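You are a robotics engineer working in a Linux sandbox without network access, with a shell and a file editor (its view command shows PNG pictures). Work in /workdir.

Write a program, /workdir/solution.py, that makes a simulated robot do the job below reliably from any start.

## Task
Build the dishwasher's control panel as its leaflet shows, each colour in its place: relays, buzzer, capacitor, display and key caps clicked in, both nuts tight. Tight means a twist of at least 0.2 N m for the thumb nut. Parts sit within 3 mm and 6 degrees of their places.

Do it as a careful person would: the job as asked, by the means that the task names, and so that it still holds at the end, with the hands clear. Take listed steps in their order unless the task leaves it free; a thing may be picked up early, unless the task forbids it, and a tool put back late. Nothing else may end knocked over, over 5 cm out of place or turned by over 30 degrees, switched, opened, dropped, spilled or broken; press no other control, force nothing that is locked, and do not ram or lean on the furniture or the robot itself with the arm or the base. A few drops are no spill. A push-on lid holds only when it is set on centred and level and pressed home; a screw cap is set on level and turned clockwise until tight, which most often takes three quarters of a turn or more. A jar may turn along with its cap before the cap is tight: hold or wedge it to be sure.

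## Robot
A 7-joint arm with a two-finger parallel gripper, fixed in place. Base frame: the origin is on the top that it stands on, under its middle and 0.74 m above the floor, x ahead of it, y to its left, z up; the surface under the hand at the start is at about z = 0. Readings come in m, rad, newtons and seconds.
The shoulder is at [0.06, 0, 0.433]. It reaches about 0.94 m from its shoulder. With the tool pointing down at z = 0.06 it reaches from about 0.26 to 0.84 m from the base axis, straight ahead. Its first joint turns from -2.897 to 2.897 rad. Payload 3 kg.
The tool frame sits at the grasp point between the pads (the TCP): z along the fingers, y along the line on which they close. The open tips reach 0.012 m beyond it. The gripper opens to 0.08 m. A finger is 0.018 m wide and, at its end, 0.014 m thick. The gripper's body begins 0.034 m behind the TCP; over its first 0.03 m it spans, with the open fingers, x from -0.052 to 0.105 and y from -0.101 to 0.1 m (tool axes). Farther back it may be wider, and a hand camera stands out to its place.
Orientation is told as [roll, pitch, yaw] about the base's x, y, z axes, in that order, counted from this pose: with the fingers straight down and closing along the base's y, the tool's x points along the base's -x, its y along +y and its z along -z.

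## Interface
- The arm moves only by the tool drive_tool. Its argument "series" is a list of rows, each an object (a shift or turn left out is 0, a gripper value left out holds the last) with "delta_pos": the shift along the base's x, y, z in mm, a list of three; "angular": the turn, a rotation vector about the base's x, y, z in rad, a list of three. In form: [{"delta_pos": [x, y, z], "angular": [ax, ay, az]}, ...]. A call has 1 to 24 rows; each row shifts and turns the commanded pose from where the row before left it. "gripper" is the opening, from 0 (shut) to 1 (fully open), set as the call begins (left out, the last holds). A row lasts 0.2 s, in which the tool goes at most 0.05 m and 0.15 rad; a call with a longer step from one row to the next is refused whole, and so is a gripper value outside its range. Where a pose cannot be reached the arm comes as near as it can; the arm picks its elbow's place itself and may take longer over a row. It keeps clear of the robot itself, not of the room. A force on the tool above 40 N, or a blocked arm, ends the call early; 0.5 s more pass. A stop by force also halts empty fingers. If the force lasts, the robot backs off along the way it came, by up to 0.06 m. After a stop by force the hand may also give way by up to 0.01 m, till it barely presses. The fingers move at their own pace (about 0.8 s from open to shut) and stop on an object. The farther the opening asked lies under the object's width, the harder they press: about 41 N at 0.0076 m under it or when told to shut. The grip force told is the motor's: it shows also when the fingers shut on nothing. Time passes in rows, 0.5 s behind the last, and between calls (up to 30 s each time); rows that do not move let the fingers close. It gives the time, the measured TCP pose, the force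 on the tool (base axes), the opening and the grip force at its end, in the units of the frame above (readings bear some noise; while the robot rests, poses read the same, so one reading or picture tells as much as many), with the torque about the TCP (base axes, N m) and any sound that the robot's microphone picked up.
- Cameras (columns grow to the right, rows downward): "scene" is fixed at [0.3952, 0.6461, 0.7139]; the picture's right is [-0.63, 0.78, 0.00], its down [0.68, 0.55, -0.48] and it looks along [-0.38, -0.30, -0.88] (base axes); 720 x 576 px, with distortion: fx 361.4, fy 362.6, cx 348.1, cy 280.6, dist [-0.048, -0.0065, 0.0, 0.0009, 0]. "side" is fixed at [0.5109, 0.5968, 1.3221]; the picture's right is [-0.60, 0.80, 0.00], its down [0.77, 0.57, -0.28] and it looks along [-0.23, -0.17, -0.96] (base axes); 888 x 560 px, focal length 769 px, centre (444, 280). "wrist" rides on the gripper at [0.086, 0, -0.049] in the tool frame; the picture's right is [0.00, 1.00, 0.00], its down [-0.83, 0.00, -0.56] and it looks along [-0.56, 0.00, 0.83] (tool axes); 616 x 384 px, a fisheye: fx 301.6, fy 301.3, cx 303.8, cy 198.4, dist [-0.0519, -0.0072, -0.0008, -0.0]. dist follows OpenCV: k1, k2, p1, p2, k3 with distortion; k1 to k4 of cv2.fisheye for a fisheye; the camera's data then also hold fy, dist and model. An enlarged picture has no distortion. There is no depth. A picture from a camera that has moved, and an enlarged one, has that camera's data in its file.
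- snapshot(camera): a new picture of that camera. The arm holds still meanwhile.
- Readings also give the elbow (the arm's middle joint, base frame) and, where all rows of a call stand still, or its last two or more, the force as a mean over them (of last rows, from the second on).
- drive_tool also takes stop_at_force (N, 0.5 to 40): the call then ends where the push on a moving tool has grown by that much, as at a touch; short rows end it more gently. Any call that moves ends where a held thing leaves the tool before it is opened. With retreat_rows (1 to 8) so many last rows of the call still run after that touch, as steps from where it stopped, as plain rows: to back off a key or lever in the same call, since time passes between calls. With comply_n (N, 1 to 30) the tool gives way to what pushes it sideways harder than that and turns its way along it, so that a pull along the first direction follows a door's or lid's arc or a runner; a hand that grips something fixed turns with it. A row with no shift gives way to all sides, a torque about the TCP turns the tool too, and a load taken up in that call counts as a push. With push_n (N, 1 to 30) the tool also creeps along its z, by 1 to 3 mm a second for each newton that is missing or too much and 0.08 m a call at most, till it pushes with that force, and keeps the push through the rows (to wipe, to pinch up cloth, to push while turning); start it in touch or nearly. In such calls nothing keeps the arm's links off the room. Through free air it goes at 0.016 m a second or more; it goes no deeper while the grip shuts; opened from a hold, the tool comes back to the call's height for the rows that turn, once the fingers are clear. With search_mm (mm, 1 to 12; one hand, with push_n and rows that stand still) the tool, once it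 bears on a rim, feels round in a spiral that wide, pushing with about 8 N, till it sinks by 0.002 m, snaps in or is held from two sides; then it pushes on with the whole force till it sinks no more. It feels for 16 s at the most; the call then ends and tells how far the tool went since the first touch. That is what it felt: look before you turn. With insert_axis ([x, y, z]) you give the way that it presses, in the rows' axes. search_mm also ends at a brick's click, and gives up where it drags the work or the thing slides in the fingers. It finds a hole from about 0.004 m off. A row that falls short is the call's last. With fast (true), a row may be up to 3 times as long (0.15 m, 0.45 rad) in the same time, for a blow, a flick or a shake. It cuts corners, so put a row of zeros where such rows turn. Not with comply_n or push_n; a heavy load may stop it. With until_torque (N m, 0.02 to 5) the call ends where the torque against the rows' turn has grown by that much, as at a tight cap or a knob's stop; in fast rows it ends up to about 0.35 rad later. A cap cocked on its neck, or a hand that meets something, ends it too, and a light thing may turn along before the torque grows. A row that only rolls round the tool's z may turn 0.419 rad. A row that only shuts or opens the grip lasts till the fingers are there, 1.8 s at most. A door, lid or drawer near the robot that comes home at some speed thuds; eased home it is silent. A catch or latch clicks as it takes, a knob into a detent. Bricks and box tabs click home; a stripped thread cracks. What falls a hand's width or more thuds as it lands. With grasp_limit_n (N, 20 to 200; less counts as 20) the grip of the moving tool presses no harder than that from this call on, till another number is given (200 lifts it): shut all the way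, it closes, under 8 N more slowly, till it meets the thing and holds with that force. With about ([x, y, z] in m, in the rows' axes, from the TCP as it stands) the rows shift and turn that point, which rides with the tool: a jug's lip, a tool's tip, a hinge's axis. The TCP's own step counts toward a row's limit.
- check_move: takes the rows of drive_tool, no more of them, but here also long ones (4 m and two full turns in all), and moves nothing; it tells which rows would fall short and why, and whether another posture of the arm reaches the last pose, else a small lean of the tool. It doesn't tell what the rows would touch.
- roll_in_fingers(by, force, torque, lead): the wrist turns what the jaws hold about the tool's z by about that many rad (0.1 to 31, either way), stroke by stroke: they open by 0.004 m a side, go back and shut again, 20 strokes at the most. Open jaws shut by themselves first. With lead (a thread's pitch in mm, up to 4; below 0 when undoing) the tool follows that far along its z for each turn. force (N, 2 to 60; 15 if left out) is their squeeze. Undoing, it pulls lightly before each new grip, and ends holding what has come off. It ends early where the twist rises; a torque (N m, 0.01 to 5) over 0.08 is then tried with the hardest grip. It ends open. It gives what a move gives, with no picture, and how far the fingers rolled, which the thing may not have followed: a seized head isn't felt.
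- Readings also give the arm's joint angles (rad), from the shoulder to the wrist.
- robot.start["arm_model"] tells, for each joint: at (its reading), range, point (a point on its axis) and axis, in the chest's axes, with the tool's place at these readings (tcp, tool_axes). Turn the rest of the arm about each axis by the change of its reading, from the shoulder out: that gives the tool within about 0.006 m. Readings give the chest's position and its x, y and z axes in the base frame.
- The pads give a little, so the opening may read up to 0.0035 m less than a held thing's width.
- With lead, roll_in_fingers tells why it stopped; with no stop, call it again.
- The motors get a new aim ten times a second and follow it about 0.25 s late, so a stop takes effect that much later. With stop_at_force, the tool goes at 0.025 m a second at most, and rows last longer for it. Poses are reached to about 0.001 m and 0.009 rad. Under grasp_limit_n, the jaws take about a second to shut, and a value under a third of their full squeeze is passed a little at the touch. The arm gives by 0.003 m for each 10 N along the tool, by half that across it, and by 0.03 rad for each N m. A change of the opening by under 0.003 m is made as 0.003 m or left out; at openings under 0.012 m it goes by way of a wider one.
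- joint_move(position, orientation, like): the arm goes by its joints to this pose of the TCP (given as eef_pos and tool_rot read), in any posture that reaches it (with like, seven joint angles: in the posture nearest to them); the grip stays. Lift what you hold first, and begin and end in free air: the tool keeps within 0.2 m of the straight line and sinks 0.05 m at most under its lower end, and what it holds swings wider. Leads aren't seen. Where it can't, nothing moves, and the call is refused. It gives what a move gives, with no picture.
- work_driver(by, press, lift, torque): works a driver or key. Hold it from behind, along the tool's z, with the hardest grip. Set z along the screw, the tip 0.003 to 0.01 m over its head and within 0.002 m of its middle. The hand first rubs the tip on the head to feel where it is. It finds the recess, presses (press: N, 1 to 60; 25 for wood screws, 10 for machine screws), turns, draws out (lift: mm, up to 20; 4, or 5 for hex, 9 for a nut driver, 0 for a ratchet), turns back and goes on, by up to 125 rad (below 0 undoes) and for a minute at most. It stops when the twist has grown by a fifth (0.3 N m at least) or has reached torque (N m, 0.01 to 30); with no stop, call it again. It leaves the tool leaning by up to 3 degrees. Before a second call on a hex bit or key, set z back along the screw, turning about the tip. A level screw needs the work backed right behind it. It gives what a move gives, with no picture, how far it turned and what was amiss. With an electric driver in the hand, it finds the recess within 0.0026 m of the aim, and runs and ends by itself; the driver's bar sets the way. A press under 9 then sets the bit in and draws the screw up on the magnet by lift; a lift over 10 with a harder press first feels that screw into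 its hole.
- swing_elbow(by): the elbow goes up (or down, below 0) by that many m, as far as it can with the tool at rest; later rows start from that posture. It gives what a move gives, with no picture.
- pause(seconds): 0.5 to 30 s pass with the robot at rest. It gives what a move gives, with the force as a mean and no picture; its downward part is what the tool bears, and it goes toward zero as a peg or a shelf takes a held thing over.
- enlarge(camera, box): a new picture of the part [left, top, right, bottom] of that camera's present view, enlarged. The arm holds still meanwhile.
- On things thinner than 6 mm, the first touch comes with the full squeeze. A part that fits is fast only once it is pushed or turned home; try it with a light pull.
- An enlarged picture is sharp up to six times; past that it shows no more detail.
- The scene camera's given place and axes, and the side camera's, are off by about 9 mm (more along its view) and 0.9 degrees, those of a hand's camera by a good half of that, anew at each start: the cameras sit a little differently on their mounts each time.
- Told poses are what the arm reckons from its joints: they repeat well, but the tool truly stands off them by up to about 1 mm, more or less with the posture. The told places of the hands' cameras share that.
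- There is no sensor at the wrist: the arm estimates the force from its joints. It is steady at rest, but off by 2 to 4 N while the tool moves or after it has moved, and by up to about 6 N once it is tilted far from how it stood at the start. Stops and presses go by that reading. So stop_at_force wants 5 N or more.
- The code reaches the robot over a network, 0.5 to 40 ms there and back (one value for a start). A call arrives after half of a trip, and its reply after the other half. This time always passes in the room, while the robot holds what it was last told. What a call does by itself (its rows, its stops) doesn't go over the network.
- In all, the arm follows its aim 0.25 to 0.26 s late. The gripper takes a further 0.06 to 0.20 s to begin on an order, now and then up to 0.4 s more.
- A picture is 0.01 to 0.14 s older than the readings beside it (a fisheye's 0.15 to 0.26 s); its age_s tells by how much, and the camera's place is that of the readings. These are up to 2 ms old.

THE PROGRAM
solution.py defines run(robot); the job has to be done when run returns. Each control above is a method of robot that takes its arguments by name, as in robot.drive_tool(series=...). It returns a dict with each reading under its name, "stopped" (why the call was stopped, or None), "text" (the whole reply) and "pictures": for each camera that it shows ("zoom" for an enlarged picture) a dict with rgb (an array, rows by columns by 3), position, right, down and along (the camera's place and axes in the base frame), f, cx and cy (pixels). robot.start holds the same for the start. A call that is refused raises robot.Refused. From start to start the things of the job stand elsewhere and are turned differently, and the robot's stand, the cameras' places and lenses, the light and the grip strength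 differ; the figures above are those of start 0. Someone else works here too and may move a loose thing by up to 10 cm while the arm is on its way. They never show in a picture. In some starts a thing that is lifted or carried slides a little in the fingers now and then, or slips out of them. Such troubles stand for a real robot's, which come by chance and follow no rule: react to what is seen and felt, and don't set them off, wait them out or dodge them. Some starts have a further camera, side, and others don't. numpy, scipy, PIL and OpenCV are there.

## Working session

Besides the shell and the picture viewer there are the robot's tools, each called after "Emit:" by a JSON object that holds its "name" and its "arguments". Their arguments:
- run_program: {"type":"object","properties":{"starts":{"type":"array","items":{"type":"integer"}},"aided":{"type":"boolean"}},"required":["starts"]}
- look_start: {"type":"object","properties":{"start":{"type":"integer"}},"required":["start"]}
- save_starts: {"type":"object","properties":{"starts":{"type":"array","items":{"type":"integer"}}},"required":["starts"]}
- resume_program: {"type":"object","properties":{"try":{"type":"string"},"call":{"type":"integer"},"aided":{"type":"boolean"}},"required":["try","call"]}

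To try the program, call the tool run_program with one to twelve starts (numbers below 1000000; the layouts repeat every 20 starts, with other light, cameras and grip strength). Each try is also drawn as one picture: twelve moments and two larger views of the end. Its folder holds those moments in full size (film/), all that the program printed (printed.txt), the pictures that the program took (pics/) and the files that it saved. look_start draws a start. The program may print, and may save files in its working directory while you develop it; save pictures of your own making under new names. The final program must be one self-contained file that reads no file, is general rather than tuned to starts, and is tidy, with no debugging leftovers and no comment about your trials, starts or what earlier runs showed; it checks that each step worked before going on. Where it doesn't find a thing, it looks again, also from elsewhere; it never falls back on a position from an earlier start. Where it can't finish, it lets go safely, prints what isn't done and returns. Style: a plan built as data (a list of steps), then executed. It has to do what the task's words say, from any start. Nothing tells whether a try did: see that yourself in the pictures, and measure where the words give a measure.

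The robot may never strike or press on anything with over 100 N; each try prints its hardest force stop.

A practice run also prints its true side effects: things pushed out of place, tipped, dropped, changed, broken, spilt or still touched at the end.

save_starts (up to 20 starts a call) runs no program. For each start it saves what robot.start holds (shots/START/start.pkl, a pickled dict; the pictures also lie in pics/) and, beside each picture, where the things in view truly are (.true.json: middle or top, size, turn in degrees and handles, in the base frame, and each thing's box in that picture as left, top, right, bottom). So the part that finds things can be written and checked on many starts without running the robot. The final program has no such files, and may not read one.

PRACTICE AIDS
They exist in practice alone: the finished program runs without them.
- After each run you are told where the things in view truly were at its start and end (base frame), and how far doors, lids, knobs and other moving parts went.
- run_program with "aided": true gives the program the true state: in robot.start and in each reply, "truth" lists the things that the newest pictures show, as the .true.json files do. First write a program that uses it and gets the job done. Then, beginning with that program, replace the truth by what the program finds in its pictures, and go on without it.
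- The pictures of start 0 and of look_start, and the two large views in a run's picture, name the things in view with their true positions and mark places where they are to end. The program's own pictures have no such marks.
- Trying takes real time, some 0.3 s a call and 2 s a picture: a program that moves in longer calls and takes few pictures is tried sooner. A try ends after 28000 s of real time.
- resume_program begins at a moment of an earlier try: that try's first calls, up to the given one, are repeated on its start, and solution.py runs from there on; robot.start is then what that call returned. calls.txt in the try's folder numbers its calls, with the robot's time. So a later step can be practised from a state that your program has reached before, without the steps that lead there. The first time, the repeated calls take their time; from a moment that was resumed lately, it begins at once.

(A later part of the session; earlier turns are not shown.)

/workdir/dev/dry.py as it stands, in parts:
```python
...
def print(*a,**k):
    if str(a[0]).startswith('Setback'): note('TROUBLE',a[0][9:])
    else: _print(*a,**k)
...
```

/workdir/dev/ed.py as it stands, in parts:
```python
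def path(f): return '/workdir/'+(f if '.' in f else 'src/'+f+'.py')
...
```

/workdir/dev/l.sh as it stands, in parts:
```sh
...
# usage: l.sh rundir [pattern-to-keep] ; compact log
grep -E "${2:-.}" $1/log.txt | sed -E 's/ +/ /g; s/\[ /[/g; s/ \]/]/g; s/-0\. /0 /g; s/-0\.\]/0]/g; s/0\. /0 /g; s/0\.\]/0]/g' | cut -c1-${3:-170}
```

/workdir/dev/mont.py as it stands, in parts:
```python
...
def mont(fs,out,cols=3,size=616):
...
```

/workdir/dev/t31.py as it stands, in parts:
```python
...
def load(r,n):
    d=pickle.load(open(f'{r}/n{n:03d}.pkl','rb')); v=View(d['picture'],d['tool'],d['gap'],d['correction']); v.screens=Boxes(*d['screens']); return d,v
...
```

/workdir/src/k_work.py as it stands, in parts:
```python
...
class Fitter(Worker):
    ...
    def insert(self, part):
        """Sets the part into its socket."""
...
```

```bash
cd /workdir; sed -n 1,140p src/g_find.py
```

```text
# ---------------------------------------------------------------- finding things

CELL = 1.5 * MM
PATCH_PAD = 70
COLOURS = {
    'black': lambda light, red, blue: (blue < 0.5) & (red < 0.15) & (
        (light < -0.25) & (2 * blue - light > 0.8) & (red > -0.45) | (red < -0.22) & (blue > 0.12)),
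    'white': lambda light, red, blue: (light > -0.3) & (blue > 0.07) & (blue < 0.45),
    'blue': lambda light, red, blue: (red < -0.28) & (blue > 0.42),
    'purple': lambda light, red, blue: (red > -0.05) & (blue > 0.38),
    'green': lambda light, red, blue: (red < -0.33) & (blue < 0.08),
    'yellow': lambda light, red, blue: (blue < -0.33) & (red < 0.15 - 0.15 * blue) & (red > -0.25),
    'orange': lambda light, red, blue: (blue < -0.33) & (red > 0.15 - 0.15 * blue),
    'red': lambda light, red, blue: (red > 0.18) & (blue > -0.3) & (blue < 0.38),
}


class TopView:
    """A picture laid flat just over a level floor, with its shades counted from those of the table."""

    def __init__(self, view, centre, half, cell, table=None):
        steps = np.arange(-half, half, cell)
        self.view, self.cell, self.floor = view, cell, centre[Z]
        self.points = centre + np.stack(np.broadcast_arrays(steps[None], steps[:, None], 0.01), -1)
        drop = view.eye[Z] - self.floor
        ground = view.eye + (self.points[::2, ::2] - view.eye) * (drop - 0.002) / max(drop - 0.01, 0.005)
        seen = view.sees(ground.reshape(-1, 3)).reshape(ground.shape[:2])
        self.seen = np.kron(seen, np.ones((2, 2), bool))[:len(steps), :len(steps)]
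        self.shades = shades(sample(view.image, view.project(self.points)))
        if table is None:
            table = np.median(self.shades[self.seen & (norm(self.points - centre) < 0.35)], 0)
        self.table = view.table_shade(table)
        self.shades -= self.table

    def member(self, colour):
        return COLOURS[colour](*np.moveaxis(self.shades, -1, 0)) & self.seen

    def patches(self, colour):
        """The cells of this colour, with marks, bores and glints filled in."""
        member = binary_closing(self.member(colour))
        patches = label(member)[0]
        filled = np.uint8(binary_fill_holes(member))
        for k, box in enumerate(find_objects(patches)):
            cells = np.argwhere(patches[box] == k + 1) + [box[0].start, box[1].start]
            if 40 < len(cells) * (self.cell / MM) ** 2 < 450:
                cv2.fillConvexPoly(filled, cv2.convexHull(np.int32(cells[:, ::-1])), 1)
        if colour in ('black', 'white'):
            vivid = binary_opening(self.member('blue') | self.member('purple'), iterations=2)
            filled &= ~binary_dilation(vivid, iterations=3)
        return binary_opening(filled)

    def template(self, kind, pose):
        """The cells behind which the thing stands, a rim round them, and the place of their corner."""
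        eye, points = self.view.eye, carry(pose, kind.points)
        flat = eye + (points - eye) * (self.points[0, 0, Z] - eye[Z]) / np.minimum(points[:, 2:] - eye[Z], -0.01)
        outline = cv2.convexHull(np.float32((flat - self.points[0, 0])[:, :2] / self.cell))[:, 0]
        corner = np.floor(outline.min(0)).astype(int) - 4
        size = np.minimum(np.ceil(outline.max(0)).astype(int) + 5 - corner, PATCH_PAD)
        fine = cv2.fillConvexPoly(np.zeros(size[::-1] * 4, np.float32), np.int32((outline - corner) * 4 + 2), 1)
        inside = cv2.resize(fine, size.tolist(), interpolation=cv2.INTER_AREA)
        return inside, cv2.dilate(inside, np.ones((7, 7))) - inside, corner

    @staticmethod
    def window(cells, corner, size):
        return cv2.warpAffine(np.float32(cells), np.c_[np.eye(2), -corner], (int(size[0]), int(size[1])))

    def overlap(self, kind, pose, member):
        """How well the thing at this pose and the member cells cover each other, 0 to 1."""
        inside, rim, corner = self.template(kind, pose)
        here, seen = (self.window(cells, corner, inside.shape[::-1]) for cells in (member, self.seen))
        return (inside * here).sum() / ((inside * (0.75 * seen + 0.25)).sum() + (rim * here).sum() + 1e-6)

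    def lay_on(self, kind, rest, member, box):
        """Score and pose of a thing that lies this way up where it best covers a patch of member cells."""
        origin, end = np.array([[box[1].start, box[0].start], [box[1].stop, box[0].stop]])
        patch = self.window(member, origin - PATCH_PAD // 2, end - origin + PATCH_PAD)
        best = (0.0, None)
        for yaw in np.arange(1 if kind.round and upright(rest) else 15) * 12 * DEG:
            pose = shift(*self.points[box].mean((0, 1))[:2], self.floor) @ turn(Z, yaw) @ rest
            inside, rim, corner = self.template(kind, pose)
            scores = cv2.matchTemplate(patch, inside / (inside.sum() + 1e-6) - rim / (rim.sum() + 1e-6), cv2.TM_CCORR)
            _, score, _, place = cv2.minMaxLoc(scores)
            score *= 0.75 + 0.25 * min(1.1 * inside.sum() / member[box].sum(), 1)
            if score > best[0]:
                best = (score, shift(*(place + origin - PATCH_PAD // 2 - corner) * self.cell) @ pose)
        return best

    def guesses(self, parts, member):
        """Odds, kind and pose of what each patch of member cells may be."""
        rest, lies = member.copy(), dict.fromkeys((part.kind, k) for part in parts for k in range(len(part.rests())))
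        for box in find_objects(label(member)[0]):
            for _ in range(3):
                if not 70 < rest[box].sum() * (self.cell / MM) ** 2 < 6000:
                    break
                tries = [(*self.lay_on(kind, kind.rests[k], rest, box), kind, k > 0) for kind, k in lies]
                best, pose, kind, _ = max(tries, key=lambda t: t[0])
                if best < 0.4:
                    break
                yield from ((-0.04 * unusual, *guess[::-1]) for score, *guess, unusual in tries if score > best - 0.12)
                inside, rim, corner = self.template(kind, pose)
                rest &= self.window(inside + rim, -corner, rest.shape) < 0.5

    def sightings(self, colour, parts):
        """Score, kind and pose of each thing that may be one of these parts of one colour."""
        member, found = self.patches(colour), []

        def trued(kind, pose, play):
            spin = 0 if kind.round and upright(pose) else 0.12
            return fit(kind.shape, [self.view], pose, [play, play, 0.0005, 0, 0, spin], 1.6 * play)

        for odds, kind, pose in self.guesses(parts, member):
            pose, match = trued(kind, pose, 0.0025)
            found.append(((self.overlap(kind, pose, member) + match) / 2 + odds, kind, pose))
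        for part in parts:
            kind = part.kind
            if part.pose is not None and self.overlap(kind, part.pose, member) > 0.08:
                usual = lambda pose: not part.tumbled and (pose[Z, Z] if kind is NUT else abs(pose[Z, kind.ups[0]])) > 0.9
                pose, match = max((trued(kind, lie, 0.004) for lie in kind.lookalikes(part.pose)),
                                  key=lambda found: found[1] + 0.1 * usual(found[0]))
                overlap = self.overlap(kind, pose, member)
                found.append((max((overlap + match) / 2 + 0.05, (match - 0.05) * (overlap > 0.15)), kind, pose))
        return found


def right_way_up(kind, pose, view, before, sureness):
    """Of the poses with the same outline, the one that shows the part's mark, or is as before, or has its top up.

    sureness is the weight of the heading before; that of the new heading is given with the pose.
    """
    options = [pose @ flip for flip in (np.eye(4), turn(Z, np.pi), turn(X, np.pi), turn(Y, np.pi))]
    merits = []
    for option in options:
        merit = 0.01 * option[Z, Z]
        if before is not None:
            merit += 0.02 * option[:3, Z] @ before[:3, Z] + (0.02 + sureness / 2) * option[:3, X] @ before[:3, X]
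        if kind.mark:
            bright, dark = (carry(option, points) for points in kind.mark)
            sight = view.eye - bright.mean(0)
```

```bash
cd /workdir; ls runs/038_start121/pics | awk -F_ '{print}' | sed -n 1,4p; ls runs/038_start121/pics | wc -l; awk '$1>=872 && $1<=937 && $4!="joint_move" && $4!="pause"' runs/038_start121/calls.txt | tr '\n' ';'; cat dev/mont.py; sed -n 1,75p src/e_view.py
```

```text
000_scene.json
000_scene.png
000_side.json
000_side.png
898
875 1327.5 s enlarge;878 1330.8 s enlarge;881 1334.0 s enlarge;885 1338.7 s enlarge;888 1342.3 s enlarge;892 1347.3 s enlarge;896 1352.7 s enlarge;899 1357.3 s enlarge;902 1361.5 s enlarge;906 1367.5 s enlarge;909 1371.3 s enlarge;912 1374.7 s enlarge;915 1378.8 s enlarge;919 1384.7 s enlarge;922 1387.6 s enlarge;926 1392.1 s enlarge;930 1426.5 s enlarge;933 1430.0 s enlarge;937 1436.1 s enlarge;import sys,pickle,cv2,numpy as np,glob
def mont(fs,out,cols=3,size=616):
    ims=[]
    for f in fs:
        im=pickle.load(open(f,'rb'))['rgb'][:,:,::-1].copy() if f.endswith('pkl') else cv2.imread(f)
        s=size/max(im.shape[:2]); im=cv2.resize(im,None,fx=s,fy=s,interpolation=cv2.INTER_AREA if s<1 else cv2.INTER_CUBIC)
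        cv2.putText(im,f.split('/')[-1],(4,14),0,0.5,(0,255,255),1)
        ims.append(im)
    H=max(i.shape[0] for i in ims); W=max(i.shape[1] for i in ims)
    rows=-(-len(ims)//cols); o=np.zeros((rows*H,min(cols,len(ims))*W,3),np.uint8)
    for k,i in enumerate(ims): o[k//cols*H:k//cols*H+i.shape[0],k%cols*W:k%cols*W+i.shape[1]]=i
    cv2.imwrite(out,o)
if __name__=='__main__':
    mont(sys.argv[4:],sys.argv[1],int(sys.argv[2]),int(sys.argv[3]))


# ---------------------------------------------------------------- pictures and outline fitting

COLOUR_BINS = (24, 50, 50)


def camera_pose(picture):
    pose = shift(*picture['position'])
    u, _, vt = np.linalg.svd(np.array([picture['right'], picture['down'], picture['along']]).T)
    pose[:3, :3] = u @ vt
    return pose


def to_pixels(local, picture):
    """Pixel places of points that are given in the camera's axes."""
    flat = local[..., :2] / np.maximum(local[..., 2:], 1e-4)
    if picture.get('model') == 'fisheye':
        aside = norm(local[..., :2])[..., None] + 1e-12
        angle = np.minimum(np.arctan2(aside, local[..., 2:]), 1.5)
        flat = local[..., :2] / aside * angle * np.polyval([*picture['dist'][::-1], 1], angle ** 2)
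    return flat * [picture['f'], picture.get('fy', picture['f'])] + [picture['cx'] - 0.5, picture['cy'] - 0.5]


def sample(image, pixels):
    pixels = pixels.astype(np.float32).clip(-1e4, 1e4)
    return cv2.remap(image, pixels[..., 0], pixels[..., 1], cv2.INTER_LINEAR, borderMode=cv2.BORDER_REPLICATE)


def shades(colours):
    """Brightness, redness and blueness on a log scale."""
    red, green, blue = np.moveaxis(np.log(colours + 6), -1, 0)
    return np.stack([(red + green + blue) / 3, red - green, blue - green], -1)


def colour_bins(colours):
    cells = ((shades(colours) - [1.8, -2, -2]) / [0.16, 0.08, 0.08]).astype(int)
    return np.ravel_multi_index(np.moveaxis(cells, -1, 0), COLOUR_BINS, 'clip')


def colour_counts(colours):
    bins = colour_bins(colours).ravel()
    counts = np.bincount(bins, minlength=np.prod(COLOUR_BINS)) / len(bins)
    return gaussian_filter(counts.reshape(COLOUR_BINS), 0.9, truncate=3).ravel()


class View:
    """A picture of the hand camera, with the boxes that may hide things in it."""

    def __init__(self, picture, tool, gap, correction):
        self.picture, self.tool, self.gap, self.screens = picture, tool, gap, NOTHING
        self.image = cv2.GaussianBlur(picture['rgb'].astype(np.float32), (0, 0), 0.9)
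        self.lens = inverse(tool) @ camera_pose(picture)
        self.correct(correction)

    def correct(self, correction):
        self.camera = self.tool @ correction @ self.lens
        self.eye = self.camera[:3, 3]

    def project(self, points):
        return to_pixels((points - self.eye) @ self.camera[:3, :3], self.picture)

    def within(self, pixels, rim=3):
        size = np.array(self.image.shape[1::-1])
        return ((pixels > rim) & (pixels < size - rim) & (norm(pixels - size / 2) < 0.48 * size[0] * (
            1 if 'model' in self.picture else 2))[..., None]).all(-1)

    def sees(self, points):
        return self.within(self.project(points)) & ~self.screens.hide(points, self.eye, -1.5 * MM)

    def focus(self):
        """The point of the table in the middle of the picture."""
        return self.eye - self.camera[:3, Z] * self.eye[Z] / self.camera[Z, Z]

    def table_shade(self, table):
```

```bash
cd /workdir; export OMP_NUM_THREADS=1 OPENBLAS_NUM_THREADS=1; cat > dev/t41.py <<'E'
import sys,glob,json,numpy as np
sys.path.insert(0,'dev'); from mont import mont
r,a,b=sys.argv[1],int(sys.argv[2]),int(sys.argv[3])
E=[int(l.split()[0]) for l in open(r+'/calls.txt') if l.split()[3] in('enlarge','snapshot')]
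P=sorted(f for f in glob.glob(r+'/pics/*.png') if not f.split('/')[-1].startswith('000'))
print(len(E),len(P),P[:3])
fs=[p for c,p in zip(E,P) if a<=c<=b]
for f in fs:
    j=json.load(open(f[:-4]+'.json')); p,d=np.array(j['position']),np.array(j['along'])
    print(f[-14:],p.round(3),(p-d*p[2]/d[2]).round(3)[:2])
mont(fs,'pics/m.png',5,300)
E
python3 dev/t41.py runs/038_start121 872 926
```

```text
446 446 ['runs/038_start121/pics/003_wrist.png', 'runs/038_start121/pics/008_zoom.png', 'runs/038_start121/pics/013_zoom.png']
/1120_zoom.png [0.276 0.118 0.343] [0.37  0.167]
/1123_zoom.png [ 0.44  -0.007  0.344] [ 0.546 -0.009]
/1127_zoom.png [ 0.201 -0.216  0.31 ] [ 0.167 -0.162]
/1132_zoom.png [ 0.242 -0.115  0.301] [ 0.159 -0.18 ]
/1137_zoom.png [ 0.051 -0.236  0.278] [ 0.197 -0.158]
/1143_zoom.png [ 0.091 -0.383  0.279] [ 0.086 -0.328]
/1146_zoom.png [ 0.194 -0.324  0.262] [ 0.082 -0.33 ]
/1150_zoom.png [-0.02  -0.342  0.262] [ 0.093 -0.33 ]
/1153_zoom.png [-0.04  -0.361  0.23 ] [-0.059 -0.429]
/1156_zoom.png [ 0.09  -0.374  0.279] [ 0.084 -0.317]
/1159_zoom.png [ 0.174 -0.271  0.264] [ 0.081 -0.322]
/1162_zoom.png [-0.009 -0.287  0.264] [ 0.092 -0.323]
/1165_zoom.png [-0.135 -0.384  0.287] [-0.059 -0.431]
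/1169_zoom.png [-0.087 -0.307  0.344] [-0.134 -0.403]
/1173_zoom.png [ 0.058 -0.488  0.344] [ 0.057 -0.594]
/1176_zoom.png [ 0.15  -0.254  0.344] [ 0.186 -0.355]
```

```bash
cd /workdir; sed -i "s#^print(len(E)#P.sort(key=lambda f:int(f.split('/')[-1].split('_')[0]))\nprint(len(E)#" dev/t41.py; python3 dev/t41.py runs/038_start121 872 926
```

```text
446 446 ['runs/038_start121/pics/003_wrist.png', 'runs/038_start121/pics/008_zoom.png', 'runs/038_start121/pics/013_zoom.png']
s/945_zoom.png [-0.04  -0.361  0.229] [-0.06  -0.428]
s/949_zoom.png [ 0.09  -0.374  0.279] [ 0.084 -0.317]
s/952_zoom.png [ 0.176 -0.298  0.268] [ 0.081 -0.321]
s/956_zoom.png [-0.007 -0.314  0.267] [ 0.092 -0.321]
s/959_zoom.png [-0.135 -0.384  0.287] [-0.06  -0.429]
s/963_zoom.png [-0.087 -0.307  0.344] [-0.133 -0.403]
s/967_zoom.png [ 0.058 -0.488  0.344] [ 0.058 -0.593]
s/970_zoom.png [ 0.15  -0.255  0.344] [ 0.185 -0.354]
s/973_zoom.png [ 0.012 -0.136  0.358] [ 0.001 -0.17 ]
s/977_zoom.png [ 0.265 -0.128  0.344] [ 0.355 -0.185]
s/980_zoom.png [ 0.207 -0.002  0.358] [ 0.171 -0.001]
s/983_zoom.png [0.276 0.118 0.344] [0.371 0.168]
s/986_zoom.png [ 0.44  -0.007  0.344] [ 0.547 -0.008]
s/990_zoom.png [ 0.201 -0.216  0.31 ] [ 0.166 -0.163]
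s/993_zoom.png [ 0.182 -0.143  0.314] [ 0.17  -0.174]
s/997_zoom.png [ 0.145 -0.169  0.314] [ 0.177 -0.172]
```

View /workdir/pics/m.png

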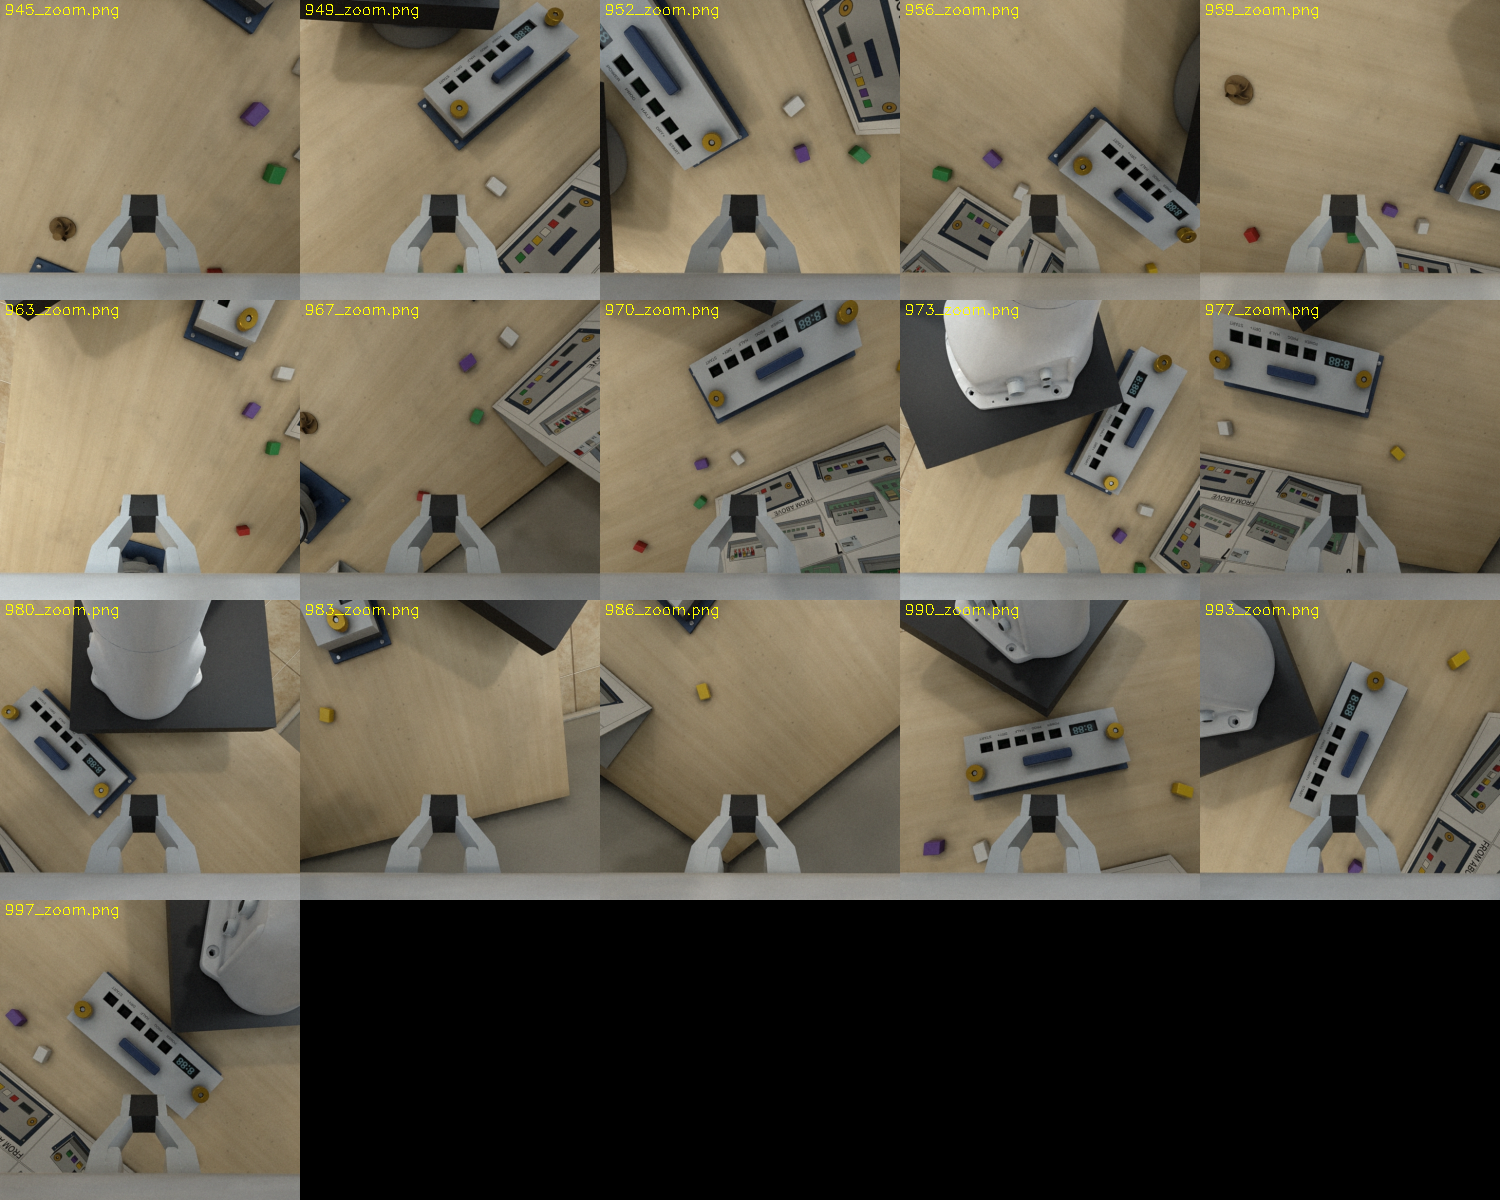

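```bash
cd /workdir; python3 dev/t41.py runs/038_start123 896 945; python3 - <<'E'
import pickle,glob,numpy as np
np.set_printoptions(precision=3,suppress=True)
panel,_=pickle.load(open('runs/038_start123/scene.pkl','rb'))
import json
for f in sorted(glob.glob('runs/038_start123/[nf]0*.pkl'))[-3:]:
    for t in pickle.load(open(f,'rb'))['truth'] or []:
        if 'white' in t['name']: print(f,t['centre'],(np.linalg.inv(panel)@np.r_[t['centre'],1]))
E
```

```text
489 489 ['runs/038_start123/pics/003_wrist.png', 'runs/038_start123/pics/007_zoom.png', 'runs/038_start123/pics/010_zoom.png']
s/963_zoom.png [ 0.118 -0.464  0.229] [ 0.127 -0.535]
s/966_zoom.png [ 0.069 -0.555  0.28 ] [ 0.068 -0.499]
s/970_zoom.png [ 0.16  -0.484  0.27 ] [ 0.062 -0.503]
s/974_zoom.png [-0.024 -0.49   0.269] [ 0.075 -0.504]
s/977_zoom.png [ 0.039 -0.521  0.286] [ 0.127 -0.534]
s/980_zoom.png [ 0.057 -0.489  0.344] [ 0.056 -0.596]
s/983_zoom.png [ 0.15  -0.255  0.344] [ 0.185 -0.356]
s/987_zoom.png [-0.088 -0.308  0.344] [-0.134 -0.404]
s/990_zoom.png [ 0.012 -0.137  0.359] [ 0.001 -0.172]
s/994_zoom.png [ 0.265 -0.13   0.345] [ 0.355 -0.187]
s/997_zoom.png [ 0.207 -0.003  0.359] [ 0.171 -0.003]
/1000_zoom.png [ 0.44  -0.007  0.345] [ 0.546 -0.008]
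/1003_zoom.png [0.276 0.117 0.345] [0.37  0.168]
/1007_zoom.png [ 0.2   -0.216  0.311] [ 0.166 -0.164]
```

View /workdir/pics/m.png

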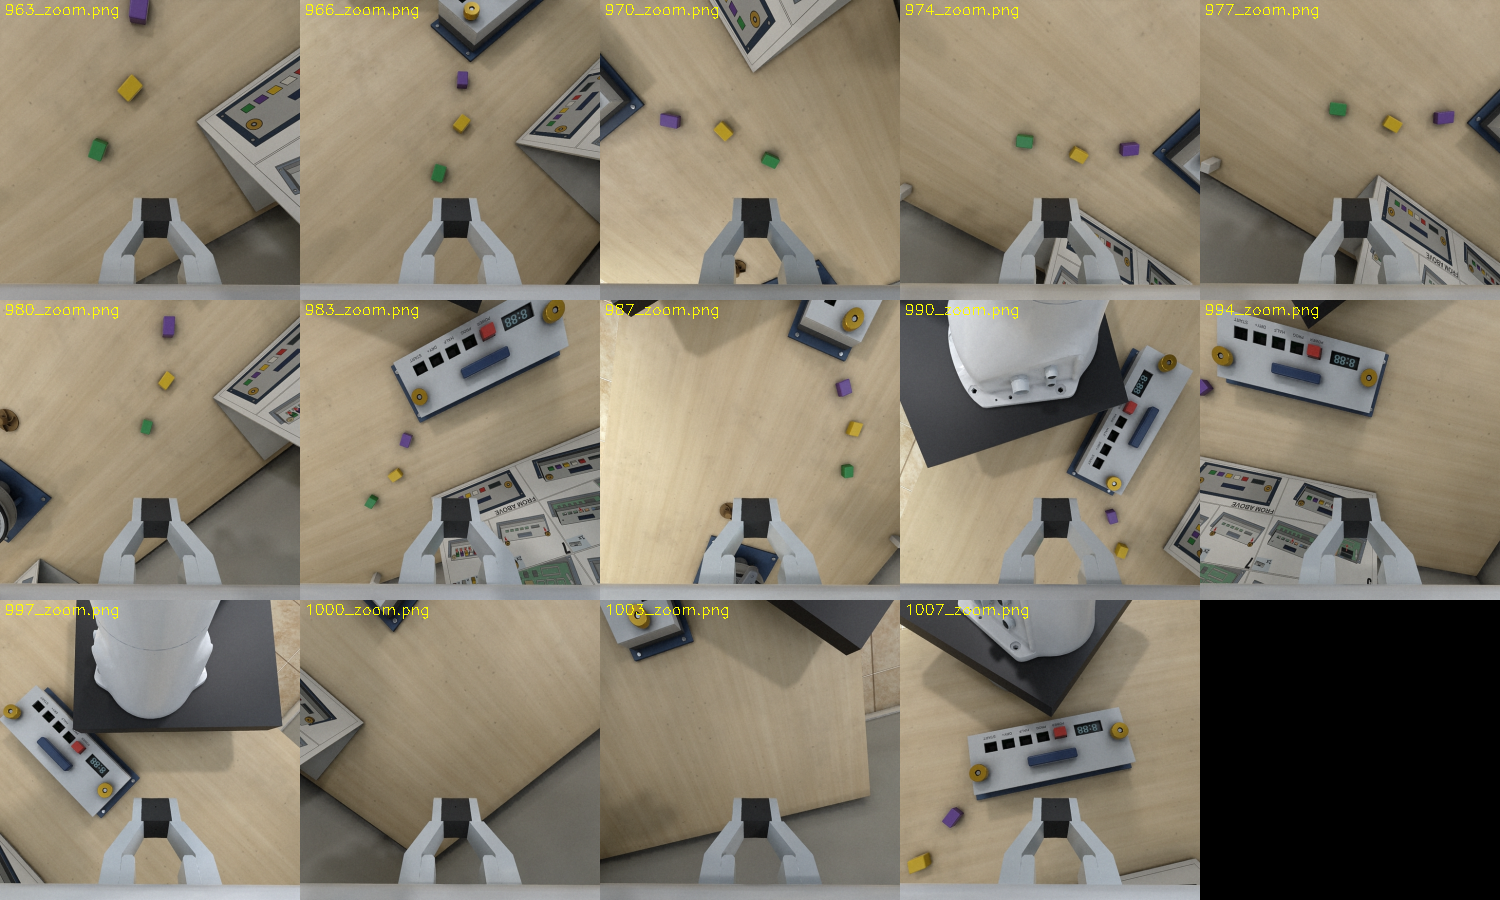

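```bash
cd /workdir; for s in 102 121; do grep -B7 -A6 "finds no way" runs/038_start$s/log.txt | sed -E 's/ +/ /g' | cut -c1-175; echo; done; for d in runs/038_start*; do echo -n "$(grep -c REFUSED $d/log.txt) "; done; echo; grep -c stuck runs/038_start*/log.txt | tr '\n' ' '
```

```text
c1744 REFUSED 1 [2.014, 0.14, -1.531, 2.854, -2.648, -0.312, 1.618] [2.007, 0.096, -1.457, 2.838, -2.822, -0.308, 1.815]
c1745 REFUSED 1 [2.061, 0.159, -1.578, 2.859, -2.625, -0.325, 1.581] [2.007, 0.096, -1.457, 2.838, -2.822, -0.308, 1.815]
c1745 REFUSED 0.5 [2.061, 0.159, -1.578, 2.859, -2.625, -0.325, 1.581] [2.007, 0.096, -1.457, 2.838, -2.822, -0.308, 1.815]
c1746 REFUSED 1 [2.077, 0.155, -1.593, 2.864, -2.63, -0.321, 1.587] [2.007, 0.096, -1.457, 2.838, -2.822, -0.308, 1.815]
c1746 REFUSED 0.5 [2.077, 0.155, -1.593, 2.864, -2.63, -0.321, 1.587] [2.007, 0.096, -1.457, 2.838, -2.822, -0.308, 1.815]
c1746 REFUSED 0.25 [2.077, 0.155, -1.593, 2.864, -2.63, -0.321, 1.587] [2.007, 0.096, -1.457, 2.838, -2.822, -0.308, 1.815]
c1746 REFUSED 0.12 [2.077, 0.155, -1.593, 2.864, -2.63, -0.321, 1.587] [2.007, 0.096, -1.457, 2.838, -2.822, -0.308, 1.815]
c1746 TROUBLE Setback: the arm finds no way. 1829s
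c1765 grasp 0 0.9526 [-0. -0.8 -0.8]mm [ 0. -0. -0.]deg
c1765 grasp 0.1 0.9709 [ 0.2 -0.8 -1. ]mm [ 0. -0. -0.]deg
c1765 grasp 0.2 0.9704 [ 0.3 -0.8 -0.8]mm [ 0. -5.1 -0. ]deg
c1765 #106 in hand green key cap 0.9526 [-0. -0.8 -0.8]mm [ 0. -0. -0.]deg
c1766 set down green key cap [-0.1 0.3 -0.1]mm [-0. 0. 0.1]deg 0
c1773 #107 refit green key cap 0.9552 [-0.3 -1. -0.8]mm [ 0. 0. -0.1]deg

c801 REFUSED 1 [-2.103, 0.393, 0.723, 2.925, -1.799, 0.286, -1.967] [-2.222, 0.367, 0.886, 2.911, -1.592, 0.284, -2.134]
c802 REFUSED 1 [-2.183, 0.386, 0.829, 2.92, -1.684, 0.302, -2.061] [-2.222, 0.367, 0.886, 2.911, -1.592, 0.284, -2.134]
c802 REFUSED 0.5 [-2.183, 0.386, 0.829, 2.92, -1.684, 0.302, -2.061] [-2.222, 0.367, 0.886, 2.911, -1.592, 0.284, -2.134]
c803 REFUSED 1 [-2.182, 0.375, 0.836, 2.92, -1.655, 0.295, -2.082] [-2.222, 0.367, 0.886, 2.911, -1.592, 0.284, -2.134]
c803 REFUSED 0.5 [-2.182, 0.375, 0.836, 2.92, -1.655, 0.295, -2.082] [-2.222, 0.367, 0.886, 2.911, -1.592, 0.284, -2.134]
c803 REFUSED 0.25 [-2.182, 0.375, 0.836, 2.92, -1.655, 0.295, -2.082] [-2.222, 0.367, 0.886, 2.911, -1.592, 0.284, -2.134]
c803 REFUSED 0.12 [-2.182, 0.375, 0.836, 2.92, -1.655, 0.295, -2.082] [-2.222, 0.367, 0.886, 2.911, -1.592, 0.284, -2.134]
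c803 TROUBLE Setback: the arm finds no way. 1045s
c812 press stopped in row 19: the force on the tool changed by as much [-0.3 -0.1 0.3]mm [-0.2 0.2 -0.2]deg [ 2.2 -0.6 0.8]
c813 clicked red key cap False 
c813 TROUBLE Setback: the red key cap does not click in this way round. 1054s
c823 grip red key cap 0.0187 0.02 [-0.6 -0.4 0.1]mm [ 0. -0. 0.]deg
c851 grasp 0 0.8331 [0. 0.9 0.8]mm [-0. -0. 0.]deg
c851 grasp 0.1 0.9896 [-0.8 0.9 1.7]mm [-0. -0. 0.]deg

9 0 2 1 10 1 0 1 0 0 2 0 
runs/038_start102/log.txt:0 runs/038_start104/log.txt:0 runs/038_start107/log.txt:0 runs/038_start108/log.txt:0 runs/038_start121/log.txt:0 runs/038_start123/log.txt:0 runs/038_start128/log.txt:0 runs/038_start131/log.txt:0 runs/038_start133/log.txt:0 runs/038_start134/log.txt:0 runs/038_start137/log.txt:0 runs/038_start138/log.txt:0 
```

```bash
cd /workdir; ls runs/038_start123/film; python3 - <<'E'
import cv2,glob
f=sorted(glob.glob('runs/038_start123/film/*'))
for x in f[-3:]: print(x,cv2.imread(x).shape)
im=cv2.imread([x for x in f if 'wrist' not in x][-1]); h,w=im.shape[:2]
cv2.imwrite('pics/m.png',cv2.resize(im[int(.3*h):,int(.4*w):],None,fx=2,fy=2,interpolation=cv2.INTER_CUBIC))
E
```

```text
00_0s.png
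01_83s.png
02_215s.png
03_416s.png
04_707s.png
05_982s.png
06_1520s.png
07_2087s.png
08_2567s.png
09_2999s.png
10_3745s.png
11_4186s.png
runs/038_start123/film/09_2999s.png (400, 640, 3)
runs/038_start123/film/10_3745s.png (400, 640, 3)
runs/038_start123/film/11_4186s.png (400, 640, 3)
```

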